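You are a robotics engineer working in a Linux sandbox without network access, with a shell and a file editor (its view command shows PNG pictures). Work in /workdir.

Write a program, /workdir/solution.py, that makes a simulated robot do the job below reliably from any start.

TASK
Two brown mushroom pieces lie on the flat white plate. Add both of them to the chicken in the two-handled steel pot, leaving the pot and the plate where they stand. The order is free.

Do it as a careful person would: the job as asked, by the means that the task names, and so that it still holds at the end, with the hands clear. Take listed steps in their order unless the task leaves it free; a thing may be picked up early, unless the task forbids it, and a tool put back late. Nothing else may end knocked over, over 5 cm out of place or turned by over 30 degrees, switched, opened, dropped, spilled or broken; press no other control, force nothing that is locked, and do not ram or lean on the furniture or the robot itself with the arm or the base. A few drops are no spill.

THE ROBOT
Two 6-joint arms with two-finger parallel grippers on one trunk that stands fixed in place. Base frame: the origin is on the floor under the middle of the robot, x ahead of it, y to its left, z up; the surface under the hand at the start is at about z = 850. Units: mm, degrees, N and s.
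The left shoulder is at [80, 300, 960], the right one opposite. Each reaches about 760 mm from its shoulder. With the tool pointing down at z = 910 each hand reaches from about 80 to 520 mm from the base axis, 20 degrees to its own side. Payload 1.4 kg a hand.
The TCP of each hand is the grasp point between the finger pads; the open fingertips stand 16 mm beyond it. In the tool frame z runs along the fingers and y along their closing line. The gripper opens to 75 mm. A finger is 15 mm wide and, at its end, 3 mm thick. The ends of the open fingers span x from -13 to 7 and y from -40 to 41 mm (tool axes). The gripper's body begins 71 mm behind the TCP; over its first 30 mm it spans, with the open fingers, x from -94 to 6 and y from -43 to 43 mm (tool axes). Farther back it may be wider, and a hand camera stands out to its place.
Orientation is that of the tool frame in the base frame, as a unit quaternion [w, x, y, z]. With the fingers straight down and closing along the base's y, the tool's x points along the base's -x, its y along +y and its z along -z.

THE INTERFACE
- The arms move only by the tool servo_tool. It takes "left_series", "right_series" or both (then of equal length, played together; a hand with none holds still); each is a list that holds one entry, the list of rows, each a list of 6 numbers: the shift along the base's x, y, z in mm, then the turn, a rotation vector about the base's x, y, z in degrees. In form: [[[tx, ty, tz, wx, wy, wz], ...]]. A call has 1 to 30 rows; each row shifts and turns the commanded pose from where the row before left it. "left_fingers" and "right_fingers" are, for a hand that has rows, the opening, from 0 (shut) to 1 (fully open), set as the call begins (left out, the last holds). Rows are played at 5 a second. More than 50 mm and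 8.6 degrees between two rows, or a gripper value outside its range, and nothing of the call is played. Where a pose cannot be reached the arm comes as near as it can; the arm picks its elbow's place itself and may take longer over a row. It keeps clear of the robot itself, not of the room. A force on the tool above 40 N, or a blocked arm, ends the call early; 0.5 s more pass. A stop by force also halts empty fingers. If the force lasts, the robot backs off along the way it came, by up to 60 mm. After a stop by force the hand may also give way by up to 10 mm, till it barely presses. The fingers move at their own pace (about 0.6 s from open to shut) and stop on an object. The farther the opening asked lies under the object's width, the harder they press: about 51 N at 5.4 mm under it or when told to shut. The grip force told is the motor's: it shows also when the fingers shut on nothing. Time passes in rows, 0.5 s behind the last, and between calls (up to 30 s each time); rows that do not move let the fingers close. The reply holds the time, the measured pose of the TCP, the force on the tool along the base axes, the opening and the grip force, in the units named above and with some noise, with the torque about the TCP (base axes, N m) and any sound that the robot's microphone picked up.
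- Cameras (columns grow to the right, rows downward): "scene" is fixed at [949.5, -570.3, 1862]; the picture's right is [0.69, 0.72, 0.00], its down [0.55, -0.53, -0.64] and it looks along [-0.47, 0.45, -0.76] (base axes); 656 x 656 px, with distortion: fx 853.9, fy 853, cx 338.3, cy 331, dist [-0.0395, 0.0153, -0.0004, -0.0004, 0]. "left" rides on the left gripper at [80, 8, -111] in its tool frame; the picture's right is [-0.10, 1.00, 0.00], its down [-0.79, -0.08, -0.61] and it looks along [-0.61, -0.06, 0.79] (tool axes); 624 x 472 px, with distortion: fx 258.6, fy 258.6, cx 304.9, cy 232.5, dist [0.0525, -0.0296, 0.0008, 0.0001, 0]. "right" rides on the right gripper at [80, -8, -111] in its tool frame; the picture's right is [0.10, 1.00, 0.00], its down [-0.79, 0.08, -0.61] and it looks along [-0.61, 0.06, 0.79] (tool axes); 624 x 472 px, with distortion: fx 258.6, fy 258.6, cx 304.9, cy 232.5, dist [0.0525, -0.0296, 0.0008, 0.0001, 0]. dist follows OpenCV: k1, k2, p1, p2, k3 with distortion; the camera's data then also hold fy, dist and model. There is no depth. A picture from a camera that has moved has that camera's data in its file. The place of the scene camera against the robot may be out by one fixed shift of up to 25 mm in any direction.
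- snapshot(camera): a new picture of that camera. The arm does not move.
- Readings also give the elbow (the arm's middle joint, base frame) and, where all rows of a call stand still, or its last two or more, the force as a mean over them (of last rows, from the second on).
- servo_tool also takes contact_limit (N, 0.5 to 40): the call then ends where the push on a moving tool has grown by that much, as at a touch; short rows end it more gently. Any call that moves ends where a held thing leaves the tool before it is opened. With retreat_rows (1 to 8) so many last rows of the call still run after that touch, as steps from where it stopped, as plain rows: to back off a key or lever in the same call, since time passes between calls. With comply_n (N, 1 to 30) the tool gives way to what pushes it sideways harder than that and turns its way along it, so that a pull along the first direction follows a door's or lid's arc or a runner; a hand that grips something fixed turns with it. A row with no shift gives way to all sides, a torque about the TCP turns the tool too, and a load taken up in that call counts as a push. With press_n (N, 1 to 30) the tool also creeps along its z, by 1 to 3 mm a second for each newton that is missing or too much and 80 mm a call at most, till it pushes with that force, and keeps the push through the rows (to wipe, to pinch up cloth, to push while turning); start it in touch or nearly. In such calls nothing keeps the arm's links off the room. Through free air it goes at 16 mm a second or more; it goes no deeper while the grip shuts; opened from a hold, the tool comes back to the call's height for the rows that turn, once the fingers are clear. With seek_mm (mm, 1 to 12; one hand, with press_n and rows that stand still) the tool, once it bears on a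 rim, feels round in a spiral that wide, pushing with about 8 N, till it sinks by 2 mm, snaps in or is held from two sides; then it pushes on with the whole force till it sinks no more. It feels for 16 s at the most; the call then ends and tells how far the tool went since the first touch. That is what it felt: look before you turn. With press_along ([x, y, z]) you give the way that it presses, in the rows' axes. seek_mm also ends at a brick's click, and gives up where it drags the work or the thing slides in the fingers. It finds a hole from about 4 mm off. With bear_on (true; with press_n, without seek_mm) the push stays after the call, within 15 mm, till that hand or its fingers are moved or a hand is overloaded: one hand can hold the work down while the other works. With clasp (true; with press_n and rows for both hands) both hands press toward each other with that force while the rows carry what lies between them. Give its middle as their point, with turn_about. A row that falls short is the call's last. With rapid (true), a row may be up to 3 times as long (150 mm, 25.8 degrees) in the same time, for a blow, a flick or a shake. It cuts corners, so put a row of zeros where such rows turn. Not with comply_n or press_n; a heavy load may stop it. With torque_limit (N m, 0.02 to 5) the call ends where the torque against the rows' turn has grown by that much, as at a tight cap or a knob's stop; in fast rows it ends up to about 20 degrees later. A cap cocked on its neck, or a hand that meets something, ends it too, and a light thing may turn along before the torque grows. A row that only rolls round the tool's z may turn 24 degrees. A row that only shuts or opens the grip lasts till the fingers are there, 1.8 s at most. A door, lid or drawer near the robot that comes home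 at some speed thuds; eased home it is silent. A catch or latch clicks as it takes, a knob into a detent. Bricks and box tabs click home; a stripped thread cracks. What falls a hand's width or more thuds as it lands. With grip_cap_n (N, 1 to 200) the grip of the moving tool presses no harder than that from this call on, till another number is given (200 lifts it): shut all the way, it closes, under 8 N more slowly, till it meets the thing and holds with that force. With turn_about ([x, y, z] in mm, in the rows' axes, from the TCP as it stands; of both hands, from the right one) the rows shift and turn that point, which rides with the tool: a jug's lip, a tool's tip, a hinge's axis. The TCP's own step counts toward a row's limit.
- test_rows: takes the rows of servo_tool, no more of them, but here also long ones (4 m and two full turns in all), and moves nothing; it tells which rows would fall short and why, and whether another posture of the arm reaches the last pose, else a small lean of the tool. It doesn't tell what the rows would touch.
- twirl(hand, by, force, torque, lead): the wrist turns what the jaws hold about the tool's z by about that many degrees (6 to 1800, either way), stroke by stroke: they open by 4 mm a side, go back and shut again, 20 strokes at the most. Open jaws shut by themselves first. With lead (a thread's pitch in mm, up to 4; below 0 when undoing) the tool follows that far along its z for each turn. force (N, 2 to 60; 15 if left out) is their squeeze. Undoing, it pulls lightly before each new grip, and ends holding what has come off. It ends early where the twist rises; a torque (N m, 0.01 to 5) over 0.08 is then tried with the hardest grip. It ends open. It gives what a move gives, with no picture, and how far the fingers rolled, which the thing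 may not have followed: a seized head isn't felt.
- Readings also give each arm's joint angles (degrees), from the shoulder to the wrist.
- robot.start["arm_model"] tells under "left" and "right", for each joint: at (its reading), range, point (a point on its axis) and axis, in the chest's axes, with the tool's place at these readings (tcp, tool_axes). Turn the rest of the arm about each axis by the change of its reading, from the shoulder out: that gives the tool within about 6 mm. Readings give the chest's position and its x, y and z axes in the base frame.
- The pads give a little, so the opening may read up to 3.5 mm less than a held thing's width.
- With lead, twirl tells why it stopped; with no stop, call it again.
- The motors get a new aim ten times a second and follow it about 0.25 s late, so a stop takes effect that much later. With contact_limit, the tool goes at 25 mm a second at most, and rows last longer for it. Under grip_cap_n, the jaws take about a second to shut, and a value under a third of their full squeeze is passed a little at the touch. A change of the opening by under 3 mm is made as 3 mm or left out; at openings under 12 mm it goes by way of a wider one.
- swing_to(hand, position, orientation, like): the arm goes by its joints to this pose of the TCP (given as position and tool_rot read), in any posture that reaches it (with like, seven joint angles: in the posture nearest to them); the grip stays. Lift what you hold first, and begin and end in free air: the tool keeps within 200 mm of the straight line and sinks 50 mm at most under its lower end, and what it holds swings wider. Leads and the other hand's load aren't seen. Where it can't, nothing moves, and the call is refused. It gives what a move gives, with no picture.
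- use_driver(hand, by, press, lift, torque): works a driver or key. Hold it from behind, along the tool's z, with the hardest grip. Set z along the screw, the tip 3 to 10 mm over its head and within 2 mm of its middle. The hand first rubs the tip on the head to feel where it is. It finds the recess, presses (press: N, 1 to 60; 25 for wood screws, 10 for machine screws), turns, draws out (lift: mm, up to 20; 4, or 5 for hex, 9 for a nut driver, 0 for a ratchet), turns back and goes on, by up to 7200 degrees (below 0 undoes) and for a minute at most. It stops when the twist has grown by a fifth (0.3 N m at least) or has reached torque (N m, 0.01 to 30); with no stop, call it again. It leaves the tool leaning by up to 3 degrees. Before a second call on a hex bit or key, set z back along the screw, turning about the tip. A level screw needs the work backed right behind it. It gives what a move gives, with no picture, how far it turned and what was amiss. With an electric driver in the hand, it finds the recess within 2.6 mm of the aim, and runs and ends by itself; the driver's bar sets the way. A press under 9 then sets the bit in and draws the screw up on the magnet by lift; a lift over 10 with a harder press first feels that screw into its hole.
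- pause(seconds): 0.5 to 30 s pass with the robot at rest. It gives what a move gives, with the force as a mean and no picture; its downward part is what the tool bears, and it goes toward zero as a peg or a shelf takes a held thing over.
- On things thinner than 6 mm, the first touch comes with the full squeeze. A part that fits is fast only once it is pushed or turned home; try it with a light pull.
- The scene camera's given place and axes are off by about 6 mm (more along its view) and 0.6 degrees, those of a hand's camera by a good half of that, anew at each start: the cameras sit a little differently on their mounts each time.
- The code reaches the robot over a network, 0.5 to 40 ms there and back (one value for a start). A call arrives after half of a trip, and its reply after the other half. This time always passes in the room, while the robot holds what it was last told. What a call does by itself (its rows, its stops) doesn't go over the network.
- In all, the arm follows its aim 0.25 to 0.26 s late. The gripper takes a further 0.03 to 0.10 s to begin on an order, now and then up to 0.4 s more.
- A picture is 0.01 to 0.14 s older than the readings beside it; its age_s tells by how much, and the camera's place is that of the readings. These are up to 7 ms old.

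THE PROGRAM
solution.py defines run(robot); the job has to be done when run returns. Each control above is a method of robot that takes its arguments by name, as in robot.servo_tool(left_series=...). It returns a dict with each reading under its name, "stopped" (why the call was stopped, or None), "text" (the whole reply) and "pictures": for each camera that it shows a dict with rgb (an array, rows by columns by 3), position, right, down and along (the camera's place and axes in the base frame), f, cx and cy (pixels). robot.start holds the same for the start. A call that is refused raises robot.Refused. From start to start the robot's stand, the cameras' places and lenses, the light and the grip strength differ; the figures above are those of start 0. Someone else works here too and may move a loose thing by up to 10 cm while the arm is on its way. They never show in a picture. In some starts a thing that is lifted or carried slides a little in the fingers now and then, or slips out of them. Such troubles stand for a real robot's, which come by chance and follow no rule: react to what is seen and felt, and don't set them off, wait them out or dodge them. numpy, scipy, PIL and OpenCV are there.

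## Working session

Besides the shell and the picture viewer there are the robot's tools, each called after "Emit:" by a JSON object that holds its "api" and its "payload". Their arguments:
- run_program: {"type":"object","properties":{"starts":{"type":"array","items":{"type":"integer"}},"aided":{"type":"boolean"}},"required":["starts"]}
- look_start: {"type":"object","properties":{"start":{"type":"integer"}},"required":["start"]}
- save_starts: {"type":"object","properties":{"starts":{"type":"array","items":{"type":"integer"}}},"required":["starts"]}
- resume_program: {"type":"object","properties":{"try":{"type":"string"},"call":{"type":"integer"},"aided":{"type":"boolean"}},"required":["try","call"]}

Start 0 reads:
time: 0.0
left_position: [399.0, 301.0, 885.7]
left_tool_rot: [0.004, 0.002, 1.0, 0.002]
left_force: [0.1, -1.0, -0.2]
left_ft_torque: [0.01, 0.0, -0.03]
left_gripper_width: 74.9
left_finger_force: 0.1
left_joint angles: [-0.1, 26.6, 0.0, 93.2, 59.7, 90.2, -0.3]
left_elbow: [197.9, 299.9, 1195.9]
right_position: [397.8, -303.4, 884.5]
right_tool_rot: [0.001, 0.0, 1.0, -0.005]
right_force: [-0.6, -0.3, -0.4]
right_ft_torque: [-0.04, 0.01, 0.0]
right_gripper_width: 74.9
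right_finger_force: 0.0
right_joint angles: [-0.3, 26.8, 0.0, 93.2, 59.8, 90.6, -0.3]
right_elbow: [199.1, -300.7, 1195.9]
chest position: [-0.1, -0.1, 959.9]
chest axes: [[1.0, 0.0, 0.0], [0.0, 1.0, 0.0], [0.0, 0.0, 1.0]]
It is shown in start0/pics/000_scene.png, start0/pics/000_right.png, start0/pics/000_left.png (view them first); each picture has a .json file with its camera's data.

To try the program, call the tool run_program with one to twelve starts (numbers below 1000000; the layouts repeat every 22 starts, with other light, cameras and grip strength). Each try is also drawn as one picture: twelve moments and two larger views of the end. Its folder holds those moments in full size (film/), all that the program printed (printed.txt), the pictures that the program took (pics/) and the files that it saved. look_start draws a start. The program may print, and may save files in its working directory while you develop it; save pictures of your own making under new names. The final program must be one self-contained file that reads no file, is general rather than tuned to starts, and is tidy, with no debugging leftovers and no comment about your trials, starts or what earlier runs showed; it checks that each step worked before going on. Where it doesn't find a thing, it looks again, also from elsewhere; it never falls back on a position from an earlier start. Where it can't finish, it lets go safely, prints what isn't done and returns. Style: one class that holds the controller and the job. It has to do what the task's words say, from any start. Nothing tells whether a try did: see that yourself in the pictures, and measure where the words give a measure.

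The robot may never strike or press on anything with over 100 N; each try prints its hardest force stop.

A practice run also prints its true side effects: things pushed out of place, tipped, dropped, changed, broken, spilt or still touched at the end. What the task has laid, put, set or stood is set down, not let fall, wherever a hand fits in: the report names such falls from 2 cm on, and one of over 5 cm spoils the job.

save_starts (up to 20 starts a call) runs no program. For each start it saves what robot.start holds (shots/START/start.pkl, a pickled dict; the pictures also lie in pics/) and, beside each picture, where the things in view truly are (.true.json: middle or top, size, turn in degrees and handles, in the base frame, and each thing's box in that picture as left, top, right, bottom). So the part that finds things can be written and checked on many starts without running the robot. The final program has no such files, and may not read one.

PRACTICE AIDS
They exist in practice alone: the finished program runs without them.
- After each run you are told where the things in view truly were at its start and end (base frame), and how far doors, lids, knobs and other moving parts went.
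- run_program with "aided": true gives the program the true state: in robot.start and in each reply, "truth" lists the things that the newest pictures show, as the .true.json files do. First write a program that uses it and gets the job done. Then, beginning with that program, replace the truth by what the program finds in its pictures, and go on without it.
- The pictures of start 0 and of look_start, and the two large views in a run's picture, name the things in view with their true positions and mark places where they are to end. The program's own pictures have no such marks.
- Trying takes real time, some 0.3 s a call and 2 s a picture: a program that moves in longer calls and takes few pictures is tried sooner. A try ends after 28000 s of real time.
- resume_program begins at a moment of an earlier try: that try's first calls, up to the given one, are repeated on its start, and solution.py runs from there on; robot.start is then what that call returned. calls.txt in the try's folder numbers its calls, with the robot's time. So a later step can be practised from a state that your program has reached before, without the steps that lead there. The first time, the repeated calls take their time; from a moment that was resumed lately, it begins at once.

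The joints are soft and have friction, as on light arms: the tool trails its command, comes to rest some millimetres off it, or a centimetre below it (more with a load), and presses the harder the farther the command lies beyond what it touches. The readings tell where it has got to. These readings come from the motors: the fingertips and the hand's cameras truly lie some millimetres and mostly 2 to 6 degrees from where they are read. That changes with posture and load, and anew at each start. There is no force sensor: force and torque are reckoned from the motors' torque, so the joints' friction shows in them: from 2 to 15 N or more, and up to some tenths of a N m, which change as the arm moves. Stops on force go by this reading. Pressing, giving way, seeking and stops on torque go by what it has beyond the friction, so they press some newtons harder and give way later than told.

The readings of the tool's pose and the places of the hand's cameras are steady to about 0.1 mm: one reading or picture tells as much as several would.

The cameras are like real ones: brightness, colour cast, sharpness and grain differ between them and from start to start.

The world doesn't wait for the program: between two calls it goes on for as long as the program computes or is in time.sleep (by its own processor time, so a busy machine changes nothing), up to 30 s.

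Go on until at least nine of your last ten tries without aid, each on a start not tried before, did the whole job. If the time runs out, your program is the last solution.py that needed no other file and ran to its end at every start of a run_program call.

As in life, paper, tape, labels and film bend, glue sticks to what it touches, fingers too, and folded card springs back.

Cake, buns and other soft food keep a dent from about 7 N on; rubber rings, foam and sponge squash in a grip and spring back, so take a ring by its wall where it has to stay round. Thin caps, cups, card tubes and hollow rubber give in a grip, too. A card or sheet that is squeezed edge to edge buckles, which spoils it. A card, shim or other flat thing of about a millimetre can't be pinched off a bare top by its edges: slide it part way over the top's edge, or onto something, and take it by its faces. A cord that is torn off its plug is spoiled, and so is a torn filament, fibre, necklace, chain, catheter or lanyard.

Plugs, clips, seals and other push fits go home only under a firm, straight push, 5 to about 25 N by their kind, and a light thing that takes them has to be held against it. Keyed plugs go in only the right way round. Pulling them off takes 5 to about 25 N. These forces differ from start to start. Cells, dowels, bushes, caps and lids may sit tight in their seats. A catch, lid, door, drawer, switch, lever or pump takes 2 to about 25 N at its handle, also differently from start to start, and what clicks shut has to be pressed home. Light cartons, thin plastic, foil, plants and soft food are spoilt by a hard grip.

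```bash
cd /workdir; ls -laR . | head -50; cat start0/pics/*.json; nproc; python3 -c "import cv2,scipy,numpy;print(cv2.__version__,scipy.__version__,numpy.__version__)"; pip list 2>/dev/null | head -60
```

```text
.:
total 16
drwxr-xr-x  4 agent agent 4096 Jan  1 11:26 .
drwxr-xr-x 22 root  root  4096 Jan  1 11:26 ..
drwxr-xr-x  2 agent agent 4096 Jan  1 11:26 pics
drwxr-xr-x  3 agent agent 4096 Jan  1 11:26 start0

./pics:
total 8
drwxr-xr-x 2 agent agent 4096 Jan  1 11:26 .
drwxr-xr-x 4 agent agent 4096 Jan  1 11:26 ..

./start0:
total 12
drwxr-xr-x 3 agent agent 4096 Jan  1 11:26 .
drwxr-xr-x 4 agent agent 4096 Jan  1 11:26 ..
drwxr-xr-x 2 agent agent 4096 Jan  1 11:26 pics

./start0/pics:
total 1336
drwxr-xr-x 2 agent agent   4096 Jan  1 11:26 .
drwxr-xr-x 3 agent agent   4096 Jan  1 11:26 ..
-rw-r--r-- 1 agent agent    274 Jan  1  1970 000_left.json
-rw-r--r-- 1 agent agent 391504 Jan  1  1970 000_left.png
-rw-r--r-- 1 agent agent    275 Jan  1  1970 000_right.json
-rw-r--r-- 1 agent agent 370884 Jan  1  1970 000_right.png
-rw-r--r-- 1 agent agent    276 Jan  1  1970 000_scene.json
-rw-r--r-- 1 agent agent 578747 Jan  1  1970 000_scene.png
{"position": [317.6, 309.5, 996.3], "right": [0.1019, 0.9948, 0.0057], "down": [0.7804, -0.0835, 0.6197], "along": [0.6169, -0.0586, -0.7848], "f": 258.6, "cx": 304.9, "cy": 232.5, "fy": 258.6, "dist": [0.0525, -0.0296, 0.0008, 0.0001, 0], "model": "radial", "age_s": 0.016}{"position": [317.4, -310.6, 995.0], "right": [-0.0978, 0.9951, -0.0092], "down": [0.7852, 0.0828, 0.6137], "along": [0.6116, 0.0528, -0.7894], "f": 258.6, "cx": 304.9, "cy": 232.5, "fy": 258.6, "dist": [0.0525, -0.0296, 0.0008, 0.0001, 0], "model": "radial", "age_s": 0.041}{"position": [949.5, -570.3, 1862.0], "right": [0.6923, 0.7216, 0.0], "down": [0.5515, -0.5291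, -0.6449], "along": [-0.4653, 0.4465, -0.7643], "f": 853.9, "cx": 338.3, "cy": 331.0, "fy": 853.0, "dist": [-0.0395, 0.0153, -0.0004, -0.0004, 0], "model": "radial", "age_s": 0.046}2
4.12.0 1.16.1 2.3.5
```

View /workdir/start0/pics/000_scene.png

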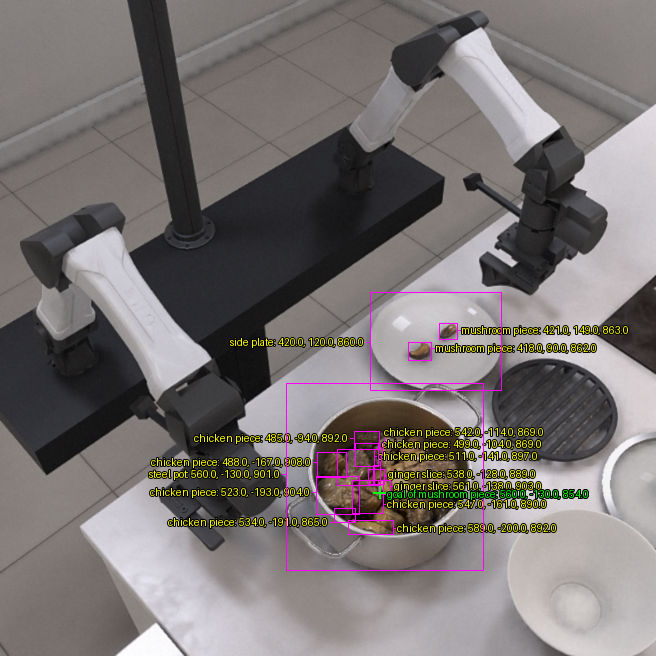

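View /workdir/start0/pics/000_right.png

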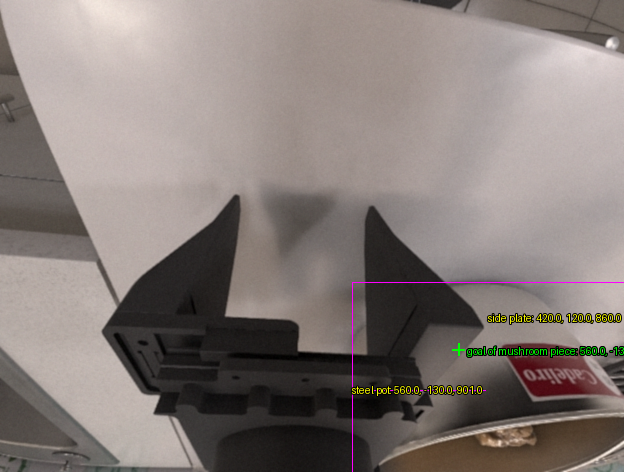

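View /workdir/start0/pics/000_left.png

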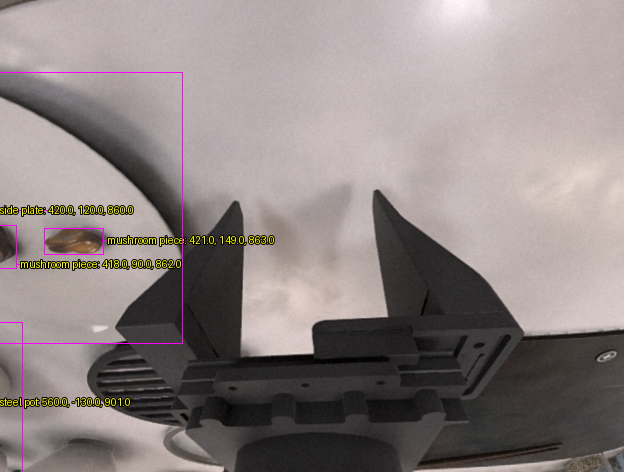

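Emit:
{"api": "save_starts", "payload": {"starts": [0,1,2,3,4,5,6,7,8,9,10,11,12,13,14,15,16,17,18,19]}}

```text
shots/0: start.pkl, pics/000_scene.true.json, pics/000_right.true.json, pics/000_left.true.json
shots/1: start.pkl, pics/000_scene.true.json, pics/000_right.true.json, pics/000_left.true.json
shots/2: start.pkl, pics/000_scene.true.json, pics/000_right.true.json, pics/000_left.true.json
shots/3: start.pkl, pics/000_scene.true.json, pics/000_right.true.json, pics/000_left.true.json
shots/4: start.pkl, pics/000_scene.true.json, pics/000_right.true.json, pics/000_left.true.json
shots/5: start.pkl, pics/000_scene.true.json, pics/000_right.true.json, pics/000_left.true.json
shots/6: start.pkl, pics/000_scene.true.json, pics/000_right.true.json, pics/000_left.true.json
shots/7: start.pkl, pics/000_scene.true.json, pics/000_right.true.json, pics/000_left.true.json
shots/8: start.pkl, pics/000_scene.true.json, pics/000_right.true.json, pics/000_left.true.json
shots/9: start.pkl, pics/000_scene.true.json, pics/000_right.true.json, pics/000_left.true.json
shots/10: start.pkl, pics/000_scene.true.json, pics/000_right.true.json, pics/000_left.true.json
shots/11: start.pkl, pics/000_scene.true.json, pics/000_right.true.json, pics/000_left.true.json
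shots/12: start.pkl, pics/000_scene.true.json, pics/000_right.true.json, pics/000_left.true.json
shots/13: start.pkl, pics/000_scene.true.json, pics/000_right.true.json, pics/000_left.true.json
shots/14: start.pkl, pics/000_scene.true.json, pics/000_right.true.json, pics/000_left.true.json
shots/15: start.pkl, pics/000_scene.true.json, pics/000_right.true.json, pics/000_left.true.json
shots/16: start.pkl, pics/000_scene.true.json, pics/000_right.true.json, pics/000_left.true.json
shots/17: start.pkl, pics/000_scene.true.json, pics/000_right.true.json, pics/000_left.true.json
shots/18: start.pkl, pics/000_scene.true.json, pics/000_right.true.json, pics/000_left.true.json
shots/19: start.pkl, pics/000_scene.true.json, pics/000_right.true.json, pics/000_left.true.json
```

```bash
cd /workdir; ls shots/0 shots/0/pics; cat shots/0/pics/000_scene.true.json; python3 -c "
import pickle
s=pickle.load(open('shots/0/start.pkl','rb'))
for k,v in s.items():
    if k=='pictures':
        for c,p in v.items(): print(c,{a:(b if a!='rgb' else b.shape) for a,b in p.items()})
    else: print(k,':',v)
"
```

```text
shots/0:
pics
start.pkl

shots/0/pics:
000_left.json
000_left.png
000_left.true.json
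000_right.json
000_right.png
000_right.true.json
000_scene.json
000_scene.png
000_scene.true.json
{"time_s": 0.0, "things": [{"name": "mushroom piece", "centre": [421.0, 149.0, 863.0], "size": [33.0, 16.0, 13.0], "yaw": -90.0, "tilt": 2, "foot_top_z": [856.0, 870.0], "box": [439, 323, 457, 339]}, {"name": "pot", "top": [560.0, -130.0, 854.0], "size": [142.0, 142.0], "yaw": -90.0}, {"name": "mushroom piece", "centre": [418.0, 90.0, 862.0], "size": [33.0, 26.0, 14.0], "yaw": -90.0, "tilt": 12, "foot_top_z": [852.0, 872.0], "box": [408, 342, 431, 360]}, {"name": "chicken piece", "centre": [488.0, -167.0, 908.0], "size": [38.0, 31.0, 25.0], "yaw": -98.0, "tilt": 27, "foot_top_z": [886.0, 930.0], "box": [317, 452, 346, 477]}, {"name": "chicken piece", "centre": [523.0, -193.0, 904.0], "size": [59.0, 43.0, 36.0], "yaw": -151.0, "tilt": 33, "foot_top_z": [870.0, 938.0], "box": [316, 476, 359, 514]}, {"name": "chicken piece", "centre": [534.0, -191.0, 865.0], "size": [47.0, 45.0, 21.0], "yaw": -24.0, "tilt": 0, "foot_top_z": [854.0, 875.0], "box": [334, 508, 355, 522]}, {"name": "side plate", "centre": [420.0, 120.0, 860.0], "size": [200.0, 197.0, 20.0], "yaw": -90.0, "tilt": 0, "foot_top_z": [850.0, 870.0], "box": [370, 292, 501, 390]}, {"name": "chicken piece", "centre": [511.0, -141.0, 897.0], "size": [61.0, 40.0, 33.0], "yaw": -84.0, "tilt": 5, "foot_top_z": [878.0, 916.0], "box": [337, 449, 374, 485]}, {"name": "chicken piece", "centre": [547.0, -161.0, 890.0], "size": [47.0, 42.0, 33.0], "yaw": -140.0, "tilt": 28, "foot_top_z": [863.0, 917.0], "box": [352, 480, 383, 513]}, {"name": "chicken piece", "centre": [589.0, -200.0, 892.0], "size": [59.0, 38.0, 35.0], "yaw": -156.0, "tilt": 23, "foot_top_z": [868.0, 916.0], "box": [348, 520, 393, 534]}, {"name": "chicken piece", "centre":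 [499.0, -104.0, 869.0], "size": [48.0, 43.0, 30.0], "yaw": -114.0, "tilt": 0, "foot_top_z": [854.0, 884.0], "box": [355, 443, 378, 466]}, {"name": "ginger slice", "centre": [538.0, -128.0, 889.0], "size": [26.0, 20.0, 9.0], "yaw": -93.0, "tilt": 38, "foot_top_z": [877.0, 901.0], "box": [368, 469, 384, 484]}, {"name": "chicken piece", "centre": [485.0, -94.0, 892.0], "size": [32.0, 24.0, 22.0], "yaw": -123.0, "tilt": 108, "foot_top_z": [876.0, 908.0], "box": [354, 431, 379, 449]}, {"name": "ginger slice", "centre": [561.0, -138.0, 903.0], "size": [18.0, 14.0, 7.0], "yaw": -1.0, "tilt": 11, "foot_top_z": [897.0, 908.0], "box": [378, 480, 390, 494]}, {"name": "chicken piece", "centre": [542.0, -114.0, 869.0], "size": [44.0, 44.0, 31.0], "yaw": -128.0, "tilt": 4, "foot_top_z": [852.0, 886.0], "box": [373, 465, 380, 485]}, {"name": "steel pot", "centre": [560.0, -130.0, 901.0], "size": [300.0, 207.0, 102.0], "yaw": -90.0, "tilt": 0, "foot_top_z": [850.0, 952.0], "handles": [[560.0, -275.0, 948.0], [552.0, 14.0, 948.0]], "box": [286, 383, 483, 570]}]}stopped : None
text : time: 0.0
left_position: [399.0, 301.0, 885.7]
left_tool_rot: [0.004, 0.002, 1.0, 0.002]
left_force: [0.1, -1.0, -0.2]
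left_ft_torque: [0.01, 0.0, -0.03]
left_gripper_width: 74.9
left_finger_force: 0.1
left_joint angles: [-0.1, 26.6, 0.0, 93.2, 59.7, 90.2, -0.3]
left_elbow: [197.9, 299.9, 1195.9]
right_position: [397.8, -303.4, 884.5]
right_tool_rot: [0.001, 0.0, 1.0, -0.005]
right_force: [-0.6, -0.3, -0.4]
right_ft_torque: [-0.04, 0.01, 0.0]
right_gripper_width: 74.9
right_finger_force: 0.0
right_joint angles: [-0.3, 26.8, 0.0, 93.2, 59.8, 90.6, -0.3]
right_elbow: [199.1, -300.7, 1195.9]
chest position: [-0.1, -0.1, 959.9]
chest axes: [[1.0, 0.0, 0.0], [0.0, 1.0, 0.0], [0.0, 0.0, 1.0]]
time : 0.0
left_position : [399.0, 301.0, 885.7]
left_tool_rot : [0.004, 0.002, 1.0, 0.002]
left_force : [0.1, -1.0, -0.2]
left_ft_torque : [0.01, 0.0, -0.03]
left_gripper_width : 74.9
left_finger_force : 0.1
left_joint angles : [-0.1, 26.6, 0.0, 93.2, 59.7, 90.2, -0.3]
left_elbow : [197.9, 299.9, 1195.9]
right_position : [397.8, -303.4, 884.5]
right_tool_rot : [0.001, 0.0, 1.0, -0.005]
right_force : [-0.6, -0.3, -0.4]
right_ft_torque : [-0.04, 0.01, 0.0]
right_gripper_width : 74.9
right_finger_force : 0.0
right_joint angles : [-0.3, 26.8, 0.0, 93.2, 59.8, 90.6, -0.3]
right_elbow : [199.1, -300.7, 1195.9]
chest position : [-0.1, -0.1, 959.9]
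chest axes : [[1.0, 0.0, 0.0], [0.0, 1.0, 0.0], [0.0, 0.0, 1.0]]
scene {'position': array([ 949.5, -570.3, 1862. ]), 'right': array([0.6923, 0.7216, 0.    ]), 'down': array([ 0.5515, -0.5291, -0.6449]), 'along': array([-0.4653,  0.4465, -0.7643]), 'f': 853.9, 'cx': 338.3, 'cy': 331.0, 'fy': 853.0, 'dist': array([-0.0395,  0.0153, -0.0004, -0.0004,  0.    ]), 'model': 'radial', 'age_s': 0.046, 'rgb': (656, 656, 3)}
right {'position': array([ 317.4, -310.6,  995. ]), 'right': array([-0.0978,  0.9951, -0.0092]), 'down': array([0.7852, 0.0828, 0.6137]), 'along': array([ 0.6116,  0.0528, -0.7894]), 'f': 258.6, 'cx': 304.9, 'cy': 232.5, 'fy': 258.6, 'dist': array([ 0.0525, -0.0296,  0.0008,  0.0001,  0.    ]), 'model': 'radial', 'age_s': 0.041, 'rgb': (472, 624, 3)}
left {'position': array([317.6, 309.5, 996.3]), 'right': array([0.1019, 0.9948, 0.0057]), 'down': array([ 0.7804, -0.0835,  0.6197]), 'along': array([ 0.6169, -0.0586, -0.7848]), 'f': 258.6, 'cx': 304.9, 'cy': 232.5, 'fy': 258.6, 'dist': array([ 0.0525, -0.0296,  0.0008,  0.0001,  0.    ]), 'model': 'radial', 'age_s': 0.016, 'rgb': (472, 624, 3)}
arm_model : {'left': {'at': [-0.05, 26.63, 0.0, 93.15, 59.68, 90.24, -0.3], 'range': [[-148.0, 173.0], [-88.0, 118.0], [0.0, 0.0], [2.0, 175.0], [-88.0, 88.0], [2.0, 178.0], [-118.0, 118.0]], 'point': [[60.0, 300.0, -40.9], [80.0, 300.0, 0.0], [80.0, 300.0, 0.0], [198.4, 300.1, 236.0], [440.8, 300.3, 166.4], [481.0, 300.4, 92.7], [441.8, 300.5, 57.1]], 'axis': [[0.0, 0.0, -1.0], [-0.0009, 1.0, 0.0], [0.0, 0.0, 0.0], [-0.0009, 1.0, 0.0], [-0.0009, 1.0, 0.0], [1.0, 0.0009, 0.0093], [-0.0093, -0.0042, 0.9999]], 'slides': [False, False, False, False, False, False, False], 'tcp': [399.0, 301.2, -74.3], 'tool_axes': [[-1.0, 0.0042, -0.0093], [0.0042, 1.0, 0.0042], [0.0093, 0.0042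, -0.9999]]}, 'right': {'at': [-0.26, 26.82, 0.0, 93.25, 59.82, 90.55, -0.29], 'range': [[-148.0, 173.0], [-88.0, 118.0], [0.0, 0.0], [2.0, 175.0], [-88.0, 88.0], [2.0, 178.0], [-118.0, 118.0]], 'point': [[60.0, -300.0, -40.9], [80.0, -300.1, 0.0], [80.0, -300.1, 0.0], [199.1, -300.6, 235.6], [441.2, -301.7, 164.8], [480.8, -301.9, 90.9], [441.4, -302.1, 55.5]], 'axis': [[0.0, 0.0, 1.0], [0.0045, 1.0, 0.0], [0.0, 0.0, 0.0], [0.0045, 1.0, 0.0], [0.0045, 1.0, 0.0], [-1.0, 0.0045, -0.002], [0.0019, -0.0097, -1.0]], 'slides': [False, False, False, False, False, False, False], 'tcp': [397.7, -303.3, -75.6], 'tool_axes': [[-1.0, -0.0007, -0.0019], [-0.0006, 1.0, -0.0097], [0.0019, -0.0097, -1.0]]}}
```

Emit:
{"api": "save_starts", "payload": {"starts": [20,21,22,23,24,25,26,27,28,29,30,31,32,33,34,35,36,37,38,39]}}

```text
shots/20: start.pkl, pics/000_scene.true.json, pics/000_right.true.json, pics/000_left.true.json
shots/21: start.pkl, pics/000_scene.true.json, pics/000_right.true.json, pics/000_left.true.json
shots/22: start.pkl, pics/000_scene.true.json, pics/000_right.true.json, pics/000_left.true.json
shots/23: start.pkl, pics/000_scene.true.json, pics/000_right.true.json, pics/000_left.true.json
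shots/24: start.pkl, pics/000_scene.true.json, pics/000_right.true.json, pics/000_left.true.json
shots/25: start.pkl, pics/000_scene.true.json, pics/000_right.true.json, pics/000_left.true.json
shots/26: start.pkl, pics/000_scene.true.json, pics/000_right.true.json, pics/000_left.true.json
shots/27: start.pkl, pics/000_scene.true.json, pics/000_right.true.json, pics/000_left.true.json
shots/28: start.pkl, pics/000_scene.true.json, pics/000_right.true.json, pics/000_left.true.json
shots/29: start.pkl, pics/000_scene.true.json, pics/000_right.true.json, pics/000_left.true.json
shots/30: start.pkl, pics/000_scene.true.json, pics/000_right.true.json, pics/000_left.true.json
shots/31: start.pkl, pics/000_scene.true.json, pics/000_right.true.json, pics/000_left.true.json
shots/32: start.pkl, pics/000_scene.true.json, pics/000_right.true.json, pics/000_left.true.json
shots/33: start.pkl, pics/000_scene.true.json, pics/000_right.true.json, pics/000_left.true.json
shots/34: start.pkl, pics/000_scene.true.json, pics/000_right.true.json, pics/000_left.true.json
shots/35: start.pkl, pics/000_scene.true.json, pics/000_right.true.json, pics/000_left.true.json
shots/36: start.pkl, pics/000_scene.true.json, pics/000_right.true.json, pics/000_left.true.json
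shots/37: start.pkl, pics/000_scene.true.json, pics/000_right.true.json, pics/000_left.true.json
shots/38: start.pkl, pics/000_scene.true.json, pics/000_right.true.json, pics/000_left.true.json
shots/39: start.pkl, pics/000_scene.true.json, pics/000_right.true.json, pics/000_left.true.json
```

```bash
cd /workdir; cat > /tmp/m.py <<'E'
import pickle,json,numpy as np,cv2,sys
def load(i): return pickle.load(open(f'shots/{i}/start.pkl','rb'))
for g in range(0,24,6):
    ims=[]
    for i in range(g,g+6):
        s=load(i); im=s['pictures']['scene']['rgb'].copy()
        im=cv2.resize(im,(656,656)); cv2.putText(im,str(i),(10,30),0,1,(255,255,0),2); ims.append(im)
    M=np.vstack([np.hstack(ims[:3]),np.hstack(ims[3:])])
    cv2.imwrite(f'/tmp/sc{g}.png',M[...,::-1])
for i in range(40):
    s=load(i); t=json.load(open(f'shots/{i}/pics/000_scene.true.json'))['things']
    p=s['pictures']['scene']
    print(i,'cam',p['position'],p['f'],p['rgb'].shape,'L',s['left_position'],'R',s['right_position'])
    for x in t:
        if x['name'] not in('chicken piece','ginger slice','pot'): print('    ',x['name'],x.get('centre'),x['size'],x['yaw'],x.get('tilt'),x.get('foot_top_z'),x.get('handles',''))
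    print('    chicken top',max(x['foot_top_z'][1] for x in t if x['name']=='chicken piece'))
E
python3 /tmp/m.py
```

```text
0 cam [ 949.5 -570.3 1862. ] 853.9 (656, 656, 3) L [399.0, 301.0, 885.7] R [397.8, -303.4, 884.5]
     mushroom piece [421.0, 149.0, 863.0] [33.0, 16.0, 13.0] -90.0 2 [856.0, 870.0] 
     mushroom piece [418.0, 90.0, 862.0] [33.0, 26.0, 14.0] -90.0 12 [852.0, 872.0] 
     side plate [420.0, 120.0, 860.0] [200.0, 197.0, 20.0] -90.0 0 [850.0, 870.0] 
     steel pot [560.0, -130.0, 901.0] [300.0, 207.0, 102.0] -90.0 0 [850.0, 952.0] [[560.0, -275.0, 948.0], [552.0, 14.0, 948.0]]
    chicken top 938.0
1 cam [ 809.2  616.4 1443.2] 813.4 (656, 656, 3) L [397.1, 302.3, 885.2] R [397.2, -301.1, 884.8]
     mushroom piece [471.0, 99.0, 863.0] [33.0, 16.0, 13.0] -90.0 2 [856.0, 870.0] 
     mushroom piece [468.0, 40.0, 862.0] [33.0, 26.0, 14.0] -90.0 12 [852.0, 872.0] 
     steel pot [610.0, -180.0, 901.0] [300.0, 207.0, 102.0] -90.0 0 [850.0, 952.0] [[610.0, -325.0, 948.0], [602.0, -36.0, 948.0]]
     side plate [470.0, 70.0, 860.0] [200.0, 197.0, 20.0] -90.0 0 [850.0, 870.0] 
    chicken top 938.0
2 cam [ 614.8 -649.7 1456.5] 807.4 (656, 656, 3) L [397.6, 302.9, 884.9] R [394.0, -301.4, 884.4]
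     mushroom piece [471.0, 149.0, 863.0] [33.0, 16.0, 13.0] -90.0 2 [856.0, 870.0] 
     mushroom piece [468.0, 90.0, 862.0] [33.0, 26.0, 14.0] -90.0 12 [852.0, 872.0] 
     side plate [470.0, 120.0, 860.0] [200.0, 197.0, 20.0] -90.0 0 [850.0, 870.0] 
     steel pot [610.0, -130.0, 901.0] [300.0, 207.0, 102.0] -90.0 0 [850.0, 952.0] [[610.0, -275.0, 948.0], [602.0, 14.0, 948.0]]
    chicken top 938.0
3 cam [ 958.6 -207.  1559.9] 740.5 (656, 656, 3) L [396.4, 302.1, 884.5] R [396.8, -302.7, 884.4]
     mushroom piece [421.0, 149.0, 863.0] [33.0, 16.0, 13.0] -90.0 2 [856.0, 870.0] 
     mushroom piece [418.0, 90.0, 862.0] [33.0, 26.0, 14.0] -90.0 12 [852.0, 872.0] 
     side plate [420.0, 120.0, 860.0] [200.0, 197.0, 20.0] -90.0 0 [850.0, 870.0] 
     steel pot [560.0, -130.0, 901.0] [300.0, 207.0, 102.0] -90.0 0 [850.0, 952.0] [[560.0, -275.0, 948.0], [552.0, 14.0, 948.0]]
    chicken top 938.0
4 cam [ 850.3 -496.8 1556.1] 706.0 (656, 656, 3) L [397.7, 300.4, 885.2] R [396.1, -297.7, 883.9]
     mushroom piece [471.0, 99.0, 863.0] [33.0, 16.0, 13.0] -90.0 2 [856.0, 870.0] 
     mushroom piece [468.0, 40.0, 862.0] [33.0, 26.0, 14.0] -90.0 12 [852.0, 872.0] 
     side plate [470.0, 70.0, 860.0] [200.0, 197.0, 20.0] -90.0 0 [850.0, 870.0] 
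    chicken top 938.0
5 cam [ 613.  -845.  1788.2] 853.9 (656, 656, 3) L [397.8, 301.1, 884.8] R [396.3, -300.4, 884.3]
     mushroom piece [471.0, 149.0, 863.0] [33.0, 16.0, 13.0] -90.0 2 [856.0, 870.0] 
     mushroom piece [468.0, 90.0, 862.0] [33.0, 26.0, 14.0] -90.0 12 [852.0, 872.0] 
     side plate [470.0, 120.0, 860.0] [200.0, 197.0, 20.0] -90.0 0 [850.0, 870.0] 
     steel pot [610.0, -130.0, 901.0] [300.0, 207.0, 102.0] -90.0 0 [850.0, 952.0] [[610.0, -275.0, 948.0], [602.0, 14.0, 948.0]]
    chicken top 938.0
6 cam [ -50.4 -591.1 1906.2] 853.9 (656, 656, 3) L [395.8, 301.0, 893.9] R [395.9, -300.5, 884.4]
     mushroom piece [421.0, 149.0, 863.0] [33.0, 16.0, 13.0] -90.0 2 [856.0, 870.0] 
     mushroom piece [418.0, 90.0, 862.0] [33.0, 26.0, 14.0] -90.0 12 [852.0, 872.0] 
     side plate [420.0, 120.0, 860.0] [200.0, 197.0, 20.0] -90.0 0 [850.0, 870.0] 
     steel pot [560.0, -130.0, 901.0] [300.0, 207.0, 102.0] -90.0 0 [850.0, 952.0] [[560.0, -275.0, 948.0], [552.0, 14.0, 948.0]]
    chicken top 930.0
7 cam [ 193.1 -577.7 1562.7] 740.3 (656, 656, 3) L [398.6, 300.3, 885.6] R [396.9, -299.8, 884.4]
     mushroom piece [471.0, 99.0, 863.0] [33.0, 16.0, 13.0] -90.0 2 [856.0, 870.0] 
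     mushroom piece [468.0, 40.0, 862.0] [33.0, 26.0, 14.0] -90.0 12 [852.0, 872.0] 
     side plate [470.0, 70.0, 860.0] [200.0, 197.0, 20.0] -90.0 0 [850.0, 870.0] 
     steel pot [610.0, -180.0, 901.0] [300.0, 207.0, 102.0] -90.0 0 [850.0, 952.0] [[610.0, -325.0, 948.0], [602.0, -36.0, 948.0]]Traceback (most recent call last):
  File "/tmp/m.py", line 15, in <module>
    if x['name'] not in('chicken piece','ginger slice','pot'): print('    ',x['name'],x.get('centre'),x['size'],x['yaw'],x.get('tilt'),x.get('foot_top_z'),x.get('handles',''))
                                                                                                      ~^^^^^^^^
KeyError: 'size'
```

```bash
cd /workdir; cat > /tmp/m2.py <<'E'
import pickle,json,numpy as np,cv2,sys
def load(i): return pickle.load(open(f'shots/{i}/start.pkl','rb'))
for i in range(40):
    s=load(i); t=json.load(open(f'shots/{i}/pics/000_scene.true.json'))['things']
    p=s['pictures']['scene']
    print(i,'cam',p['position'],p['f'],p['rgb'].shape,'L',s['left_position'],'R',s['right_position'])
    o=''
    for x in t:
        if x['name'] not in('chicken piece','ginger slice','pot'): o+=f"  {x['name'][:6]} {x.get('centre')} {x.get('yaw')}" + ('' if 'size' in x else str(x))
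    print(o)
E
python3 /tmp/m2.py
```

```text
0 cam [ 949.5 -570.3 1862. ] 853.9 (656, 656, 3) L [399.0, 301.0, 885.7] R [397.8, -303.4, 884.5]
  mushro [421.0, 149.0, 863.0] -90.0  mushro [418.0, 90.0, 862.0] -90.0  side p [420.0, 120.0, 860.0] -90.0  steel  [560.0, -130.0, 901.0] -90.0
1 cam [ 809.2  616.4 1443.2] 813.4 (656, 656, 3) L [397.1, 302.3, 885.2] R [397.2, -301.1, 884.8]
  mushro [471.0, 99.0, 863.0] -90.0  mushro [468.0, 40.0, 862.0] -90.0  steel  [610.0, -180.0, 901.0] -90.0  side p [470.0, 70.0, 860.0] -90.0
2 cam [ 614.8 -649.7 1456.5] 807.4 (656, 656, 3) L [397.6, 302.9, 884.9] R [394.0, -301.4, 884.4]
  mushro [471.0, 149.0, 863.0] -90.0  mushro [468.0, 90.0, 862.0] -90.0  side p [470.0, 120.0, 860.0] -90.0  steel  [610.0, -130.0, 901.0] -90.0
3 cam [ 958.6 -207.  1559.9] 740.5 (656, 656, 3) L [396.4, 302.1, 884.5] R [396.8, -302.7, 884.4]
  mushro [421.0, 149.0, 863.0] -90.0  mushro [418.0, 90.0, 862.0] -90.0  side p [420.0, 120.0, 860.0] -90.0  steel  [560.0, -130.0, 901.0] -90.0
4 cam [ 850.3 -496.8 1556.1] 706.0 (656, 656, 3) L [397.7, 300.4, 885.2] R [396.1, -297.7, 883.9]
  mushro [471.0, 99.0, 863.0] -90.0  mushro [468.0, 40.0, 862.0] -90.0  side p [470.0, 70.0, 860.0] -90.0
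5 cam [ 613.  -845.  1788.2] 853.9 (656, 656, 3) L [397.8, 301.1, 884.8] R [396.3, -300.4, 884.3]
  mushro [471.0, 149.0, 863.0] -90.0  mushro [468.0, 90.0, 862.0] -90.0  side p [470.0, 120.0, 860.0] -90.0  steel  [610.0, -130.0, 901.0] -90.0
6 cam [ -50.4 -591.1 1906.2] 853.9 (656, 656, 3) L [395.8, 301.0, 893.9] R [395.9, -300.5, 884.4]
  mushro [421.0, 149.0, 863.0] -90.0  mushro [418.0, 90.0, 862.0] -90.0  side p [420.0, 120.0, 860.0] -90.0  steel  [560.0, -130.0, 901.0] -90.0
7 cam [ 193.1 -577.7 1562.7] 740.3 (656, 656, 3) L [398.6, 300.3, 885.6] R [396.9, -299.8, 884.4]
  mushro [471.0, 99.0, 863.0] -90.0  mushro [468.0, 40.0, 862.0] -90.0  side p [470.0, 70.0, 860.0] -90.0  steel  [610.0, -180.0, 901.0] -90.0  right  [662.0, 430.0, 856.0] None{'name': 'right ring key', 'centre': [662.0, 430.0, 856.0], 'handles': [[662.0, 430.0, 858.0]], 'moves': 'slides', 'axis': [0.0, 0.0, -1.0], 'now': -0.0, 'shut_open': [0.0, 2.0], 'box': [323, 145, 335, 153]}  trivet [675.0, 100.0, 859.0] -90.0  hob pl [662.0, 555.0, 856.0] None{'name': 'hob plus key', 'centre': [662.0, 555.0, 856.0], 'handles': [[662.0, 555.0, 858.0]], 'moves': 'slides', 'axis': [0.0, 0.0, -1.0], 'now': -0.0, 'shut_open': [0.0, 2.0], 'box': [295, 113, 306, 119]}
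8 cam [ 904.1 -446.9 1507.4] 724.3 (656, 656, 3) L [397.8, 300.3, 885.8] R [394.1, -300.9, 884.9]
  mushro [471.0, 149.0, 863.0] -90.0  mushro [468.0, 90.0, 862.0] -90.0  side p [470.0, 120.0, 860.0] -90.0
9 cam [ 939.5 -388.8 1465.6] 740.2 (656, 656, 3) L [398.4, 297.1, 886.0] R [398.1, -300.6, 884.5]
  mushro [421.0, 149.0, 863.0] -90.0  mushro [418.0, 90.0, 862.0] -90.0  side p [420.0, 120.0, 860.0] -90.0  steel  [560.0, -130.0, 901.0] -90.0
10 cam [ 423.6 -526.2 1670.5] 853.9 (656, 656, 3) L [393.5, 298.6, 890.2] R [398.4, -302.2, 884.7]
  mushro [471.0, 99.0, 863.0] -90.0  mushro [468.0, 40.0, 862.0] -90.0  side p [470.0, 70.0, 860.0] -90.0
11 cam [  86.5 -736.7 1831.5] 853.9 (656, 656, 3) L [397.7, 302.2, 884.6] R [396.4, -302.9, 884.5]
  mushro [471.0, 149.0, 863.0] -90.0  mushro [468.0, 90.0, 862.0] -90.0  side p [470.0, 120.0, 860.0] -90.0  steel  [610.0, -130.0, 901.0] -90.0
12 cam [ 761.  -437.  1592.1] 709.0 (656, 656, 3) L [397.5, 298.1, 885.8] R [399.1, -300.6, 884.5]
  mushro [421.0, 149.0, 863.0] -90.0  mushro [418.0, 90.0, 862.0] -90.0  side p [420.0, 120.0, 860.0] -90.0  steel  [560.0, -130.0, 901.0] -90.0
13 cam [ 225.9 -565.2 1591.3] 751.3 (656, 656, 3) L [398.9, 302.1, 884.6] R [396.6, -302.7, 884.3]
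  mushro [471.0, 99.0, 863.0] -90.0  mushro [468.0, 40.0, 862.0] -90.0  side p [470.0, 70.0, 860.0] -90.0  steel  [610.0, -180.0, 901.0] -90.0  right  [662.0, 430.0, 856.0] None{'name': 'right ring key', 'centre': [662.0, 430.0, 856.0], 'handles': [[662.0, 430.0, 858.0]], 'moves': 'slides', 'axis': [0.0, 0.0, -1.0], 'now': -0.0, 'shut_open': [0.0, 2.0], 'box': [366, 142, 378, 150]}
14 cam [ 595.7 -460.9 1667.5] 799.9 (656, 656, 3) L [398.3, 300.9, 885.7] R [396.5, -301.7, 884.2]
  mushro [471.0, 149.0, 863.0] -90.0  mushro [468.0, 90.0, 862.0] -90.0  side p [470.0, 120.0, 860.0] -90.0
15 cam [ 640.  -536.7 1632.1] 758.8 (656, 656, 3) L [395.6, 300.4, 888.3] R [397.9, -297.1, 884.3]
  mushro [471.0, 99.0, 863.0] -90.0  mushro [468.0, 40.0, 862.0] -90.0  steel  [610.0, -180.0, 901.0] -90.0
16 cam [ 978.3 -703.2 1765.9] 853.9 (656, 656, 3) L [397.6, 301.5, 886.1] R [397.6, -300.0, 885.4]
  mushro [471.0, 149.0, 863.0] -90.0  mushro [468.0, 90.0, 862.0] -90.0  side p [470.0, 120.0, 860.0] -90.0  steel  [610.0, -130.0, 901.0] -90.0
17 cam [ 318.6 -547.8 1594.9] 798.8 (656, 656, 3) L [397.4, 302.3, 884.8] R [397.2, -300.1, 884.2]
  mushro [471.0, 149.0, 863.0] -90.0  mushro [468.0, 90.0, 862.0] -90.0  side p [470.0, 120.0, 860.0] -90.0  steel  [610.0, -130.0, 901.0] -90.0
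18 cam [ 919.5 -776.5 1730.8] 853.9 (656, 656, 3) L [397.5, 297.1, 884.9] R [397.1, -300.2, 884.3]
  mushro [471.0, 149.0, 863.0] -90.0  mushro [468.0, 90.0, 862.0] -90.0  side p [470.0, 120.0, 860.0] -90.0  steel  [610.0, -130.0, 901.0] -90.0
19 cam [-132.7 -769.2 2242.3] 853.9 (656, 656, 3) L [398.8, 300.4, 886.2] R [398.3, -297.7, 884.3]
  mushro [471.0, 149.0, 863.0] -90.0  mushro [468.0, 90.0, 862.0] -90.0  side p [470.0, 120.0, 860.0] -90.0  steel  [610.0, -130.0, 901.0] -90.0
20 cam [ 800.5  591.2 1426. ] 809.2 (656, 656, 3) L [398.7, 300.8, 884.7] R [397.4, -300.5, 884.2]
  mushro [471.0, 149.0, 863.0] -90.0  mushro [468.0, 90.0, 862.0] -90.0  side p [470.0, 120.0, 860.0] -90.0  steel  [610.0, -130.0, 901.0] -90.0
21 cam [ 652.7 -541.  1580.7] 782.3 (656, 656, 3) L [400.8, 298.8, 901.1] R [396.8, -302.5, 884.2]
  mushro [471.0, 149.0, 863.0] -90.0  mushro [468.0, 90.0, 862.0] -90.0  side p [470.0, 120.0, 860.0] -90.0
22 cam [ 894.  -202.5 1623.4] 721.7 (656, 656, 3) L [398.9, 298.1, 885.7] R [397.9, -303.3, 884.5]
  mushro [421.0, 149.0, 863.0] -90.0  mushro [418.0, 90.0, 862.0] -90.0  side p [420.0, 120.0, 860.0] -90.0
23 cam [ 183.8 -538.4 1599.5] 740.2 (656, 656, 3) L [397.3, 301.7, 885.4] R [397.3, -301.1, 884.7]
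  mushro [471.0, 99.0, 863.0] -90.0  mushro [468.0, 40.0, 862.0] -90.0  side p [470.0, 70.0, 860.0] -90.0  steel  [610.0, -180.0, 901.0] -90.0  right  [662.0, 430.0, 856.0] None{'name': 'right ring key', 'centre': [662.0, 430.0, 856.0], 'handles': [[662.0, 430.0, 858.0]], 'moves': 'slides', 'axis': [0.0, 0.0, -1.0], 'now': -0.0, 'shut_open': [0.0, 2.0], 'box': [307, 127, 320, 134]}  trivet [675.0, 100.0, 859.0] -90.0
24 cam [ 117.6 -445.6 1602.6] 741.6 (656, 656, 3) L [397.5, 297.0, 884.5] R [393.5, -297.2, 884.1]
  mushro [471.0, 149.0, 863.0] -90.0  mushro [468.0, 90.0, 862.0] -90.0  side p [470.0, 120.0, 860.0] -90.0  steel  [610.0, -130.0, 901.0] -90.0
25 cam [ 837.3 -498.2 1468.9] 740.5 (656, 656, 3) L [396.9, 302.9, 885.3] R [396.9, -300.9, 884.8]
  mushro [421.0, 149.0, 863.0] -90.0  mushro [418.0, 90.0, 862.0] -90.0  side p [420.0, 120.0, 860.0] -90.0  steel  [560.0, -130.0, 901.0] -90.0
26 cam [ 776.4 -622.9 1460.4] 752.9 (656, 656, 3) L [398.0, 300.7, 884.4] R [396.2, -300.3, 883.9]
  mushro [471.0, 99.0, 863.0] -90.0  mushro [468.0, 40.0, 862.0] -90.0  side p [470.0, 70.0, 860.0] -90.0  steel  [610.0, -180.0, 901.0] -90.0
27 cam [ 146.3 -478.2 1591.9] 745.1 (656, 656, 3) L [397.4, 297.6, 884.5] R [396.1, -297.4, 884.0]
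  mushro [471.0, 149.0, 863.0] -90.0  mushro [468.0, 90.0, 862.0] -90.0  side p [470.0, 120.0, 860.0] -90.0  steel  [610.0, -130.0, 901.0] -90.0
28 cam [ 733.3 -591.7 1442. ] 767.6 (656, 656, 3) L [395.6, 296.7, 891.4] R [395.8, -297.5, 884.4]
  mushro [421.0, 149.0, 863.0] -90.0  mushro [418.0, 90.0, 862.0] -90.0  side p [420.0, 120.0, 860.0] -90.0  steel  [560.0, -130.0, 901.0] -90.0
29 cam [ 165.1 -399.8 1699.4] 735.9 (656, 656, 3) L [399.1, 301.9, 885.7] R [396.6, -300.1, 884.4]
  mushro [471.0, 99.0, 863.0] -90.0  mushro [468.0, 40.0, 862.0] -90.0  steel  [610.0, -180.0, 901.0] -90.0  side p [470.0, 70.0, 860.0] -90.0
30 cam [ 909.5 -191.3 1655.8] 716.5 (656, 656, 3) L [398.0, 300.4, 886.2] R [394.1, -302.8, 884.6]
  mushro [471.0, 149.0, 863.0] -90.0  mushro [468.0, 90.0, 862.0] -90.0  side p [470.0, 120.0, 860.0] -90.0
31 cam [ 706.4 -577.2 1484.3] 765.5 (656, 656, 3) L [399.0, 299.2, 885.8] R [398.3, -301.7, 884.9]
  mushro [421.0, 149.0, 863.0] -90.0  mushro [418.0, 90.0, 862.0] -90.0  side p [420.0, 120.0, 860.0] -90.0  steel  [560.0, -130.0, 901.0] -90.0
32 cam [ 564.6 -501.1 1681.4] 806.3 (656, 656, 3) L [393.4, 302.1, 888.7] R [398.7, -301.9, 884.7]
  mushro [471.0, 99.0, 863.0] -90.0  mushro [468.0, 40.0, 862.0] -90.0
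33 cam [ 159.5 -503.6 1575.7] 749.8 (656, 656, 3) L [397.8, 302.7, 886.1] R [397.6, -300.6, 885.4]
  mushro [471.0, 149.0, 863.0] -90.0  mushro [468.0, 90.0, 862.0] -90.0  side p [470.0, 120.0, 860.0] -90.0  steel  [610.0, -130.0, 901.0] -90.0  trivet [675.0, 150.0, 859.0] -90.0
34 cam [ 605.4 -530.5 1589.3] 780.6 (656, 656, 3) L [398.0, 300.7, 886.2] R [398.8, -297.0, 884.8]
  mushro [421.0, 149.0, 863.0] -90.0  mushro [418.0, 90.0, 862.0] -90.0  side p [420.0, 120.0, 860.0] -90.0  steel  [560.0, -130.0, 901.0] -90.0
35 cam [  105.9 -1012.8  2190.9] 853.9 (656, 656, 3) L [398.6, 299.3, 884.6] R [396.3, -301.8, 883.9]
  mushro [471.0, 99.0, 863.0] -90.0  mushro [468.0, 40.0, 862.0] -90.0  side p [470.0, 70.0, 860.0] -90.0  steel  [610.0, -180.0, 901.0] -90.0
36 cam [ 295.9 -583.9 1549.6] 744.5 (656, 656, 3) L [398.4, 300.7, 886.4] R [397.2, -299.7, 885.7]
  mushro [471.0, 149.0, 863.0] -90.0  mushro [468.0, 90.0, 862.0] -90.0  side p [470.0, 120.0, 860.0] -90.0  steel  [610.0, -130.0, 901.0] -90.0
37 cam [ 205.1  470.8 1660.7] 633.9 (656, 656, 3) L [394.1, 297.2, 887.5] R [397.8, -303.5, 884.4]
  mushro [471.0, 99.0, 863.0] -90.0  mushro [468.0, 40.0, 862.0] -90.0  side p [470.0, 70.0, 860.0] -90.0  steel  [610.0, -180.0, 901.0] -90.0
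38 cam [ 215.9 -405.  1679.2] 737.7 (656, 656, 3) L [397.5, 297.6, 885.6] R [397.2, -300.4, 884.6]
  mushro [471.0, 149.0, 863.0] -90.0  mushro [468.0, 90.0, 862.0] -90.0  side p [470.0, 120.0, 860.0] -90.0  steel  [610.0, -130.0, 901.0] -90.0
39 cam [ 592.3 -468.9 1662.2] 804.0 (656, 656, 3) L [397.1, 302.4, 884.8] R [397.0, -300.2, 884.3]
  mushro [471.0, 149.0, 863.0] -90.0  mushro [468.0, 90.0, 862.0] -90.0  side p [470.0, 120.0, 860.0] -90.0
```

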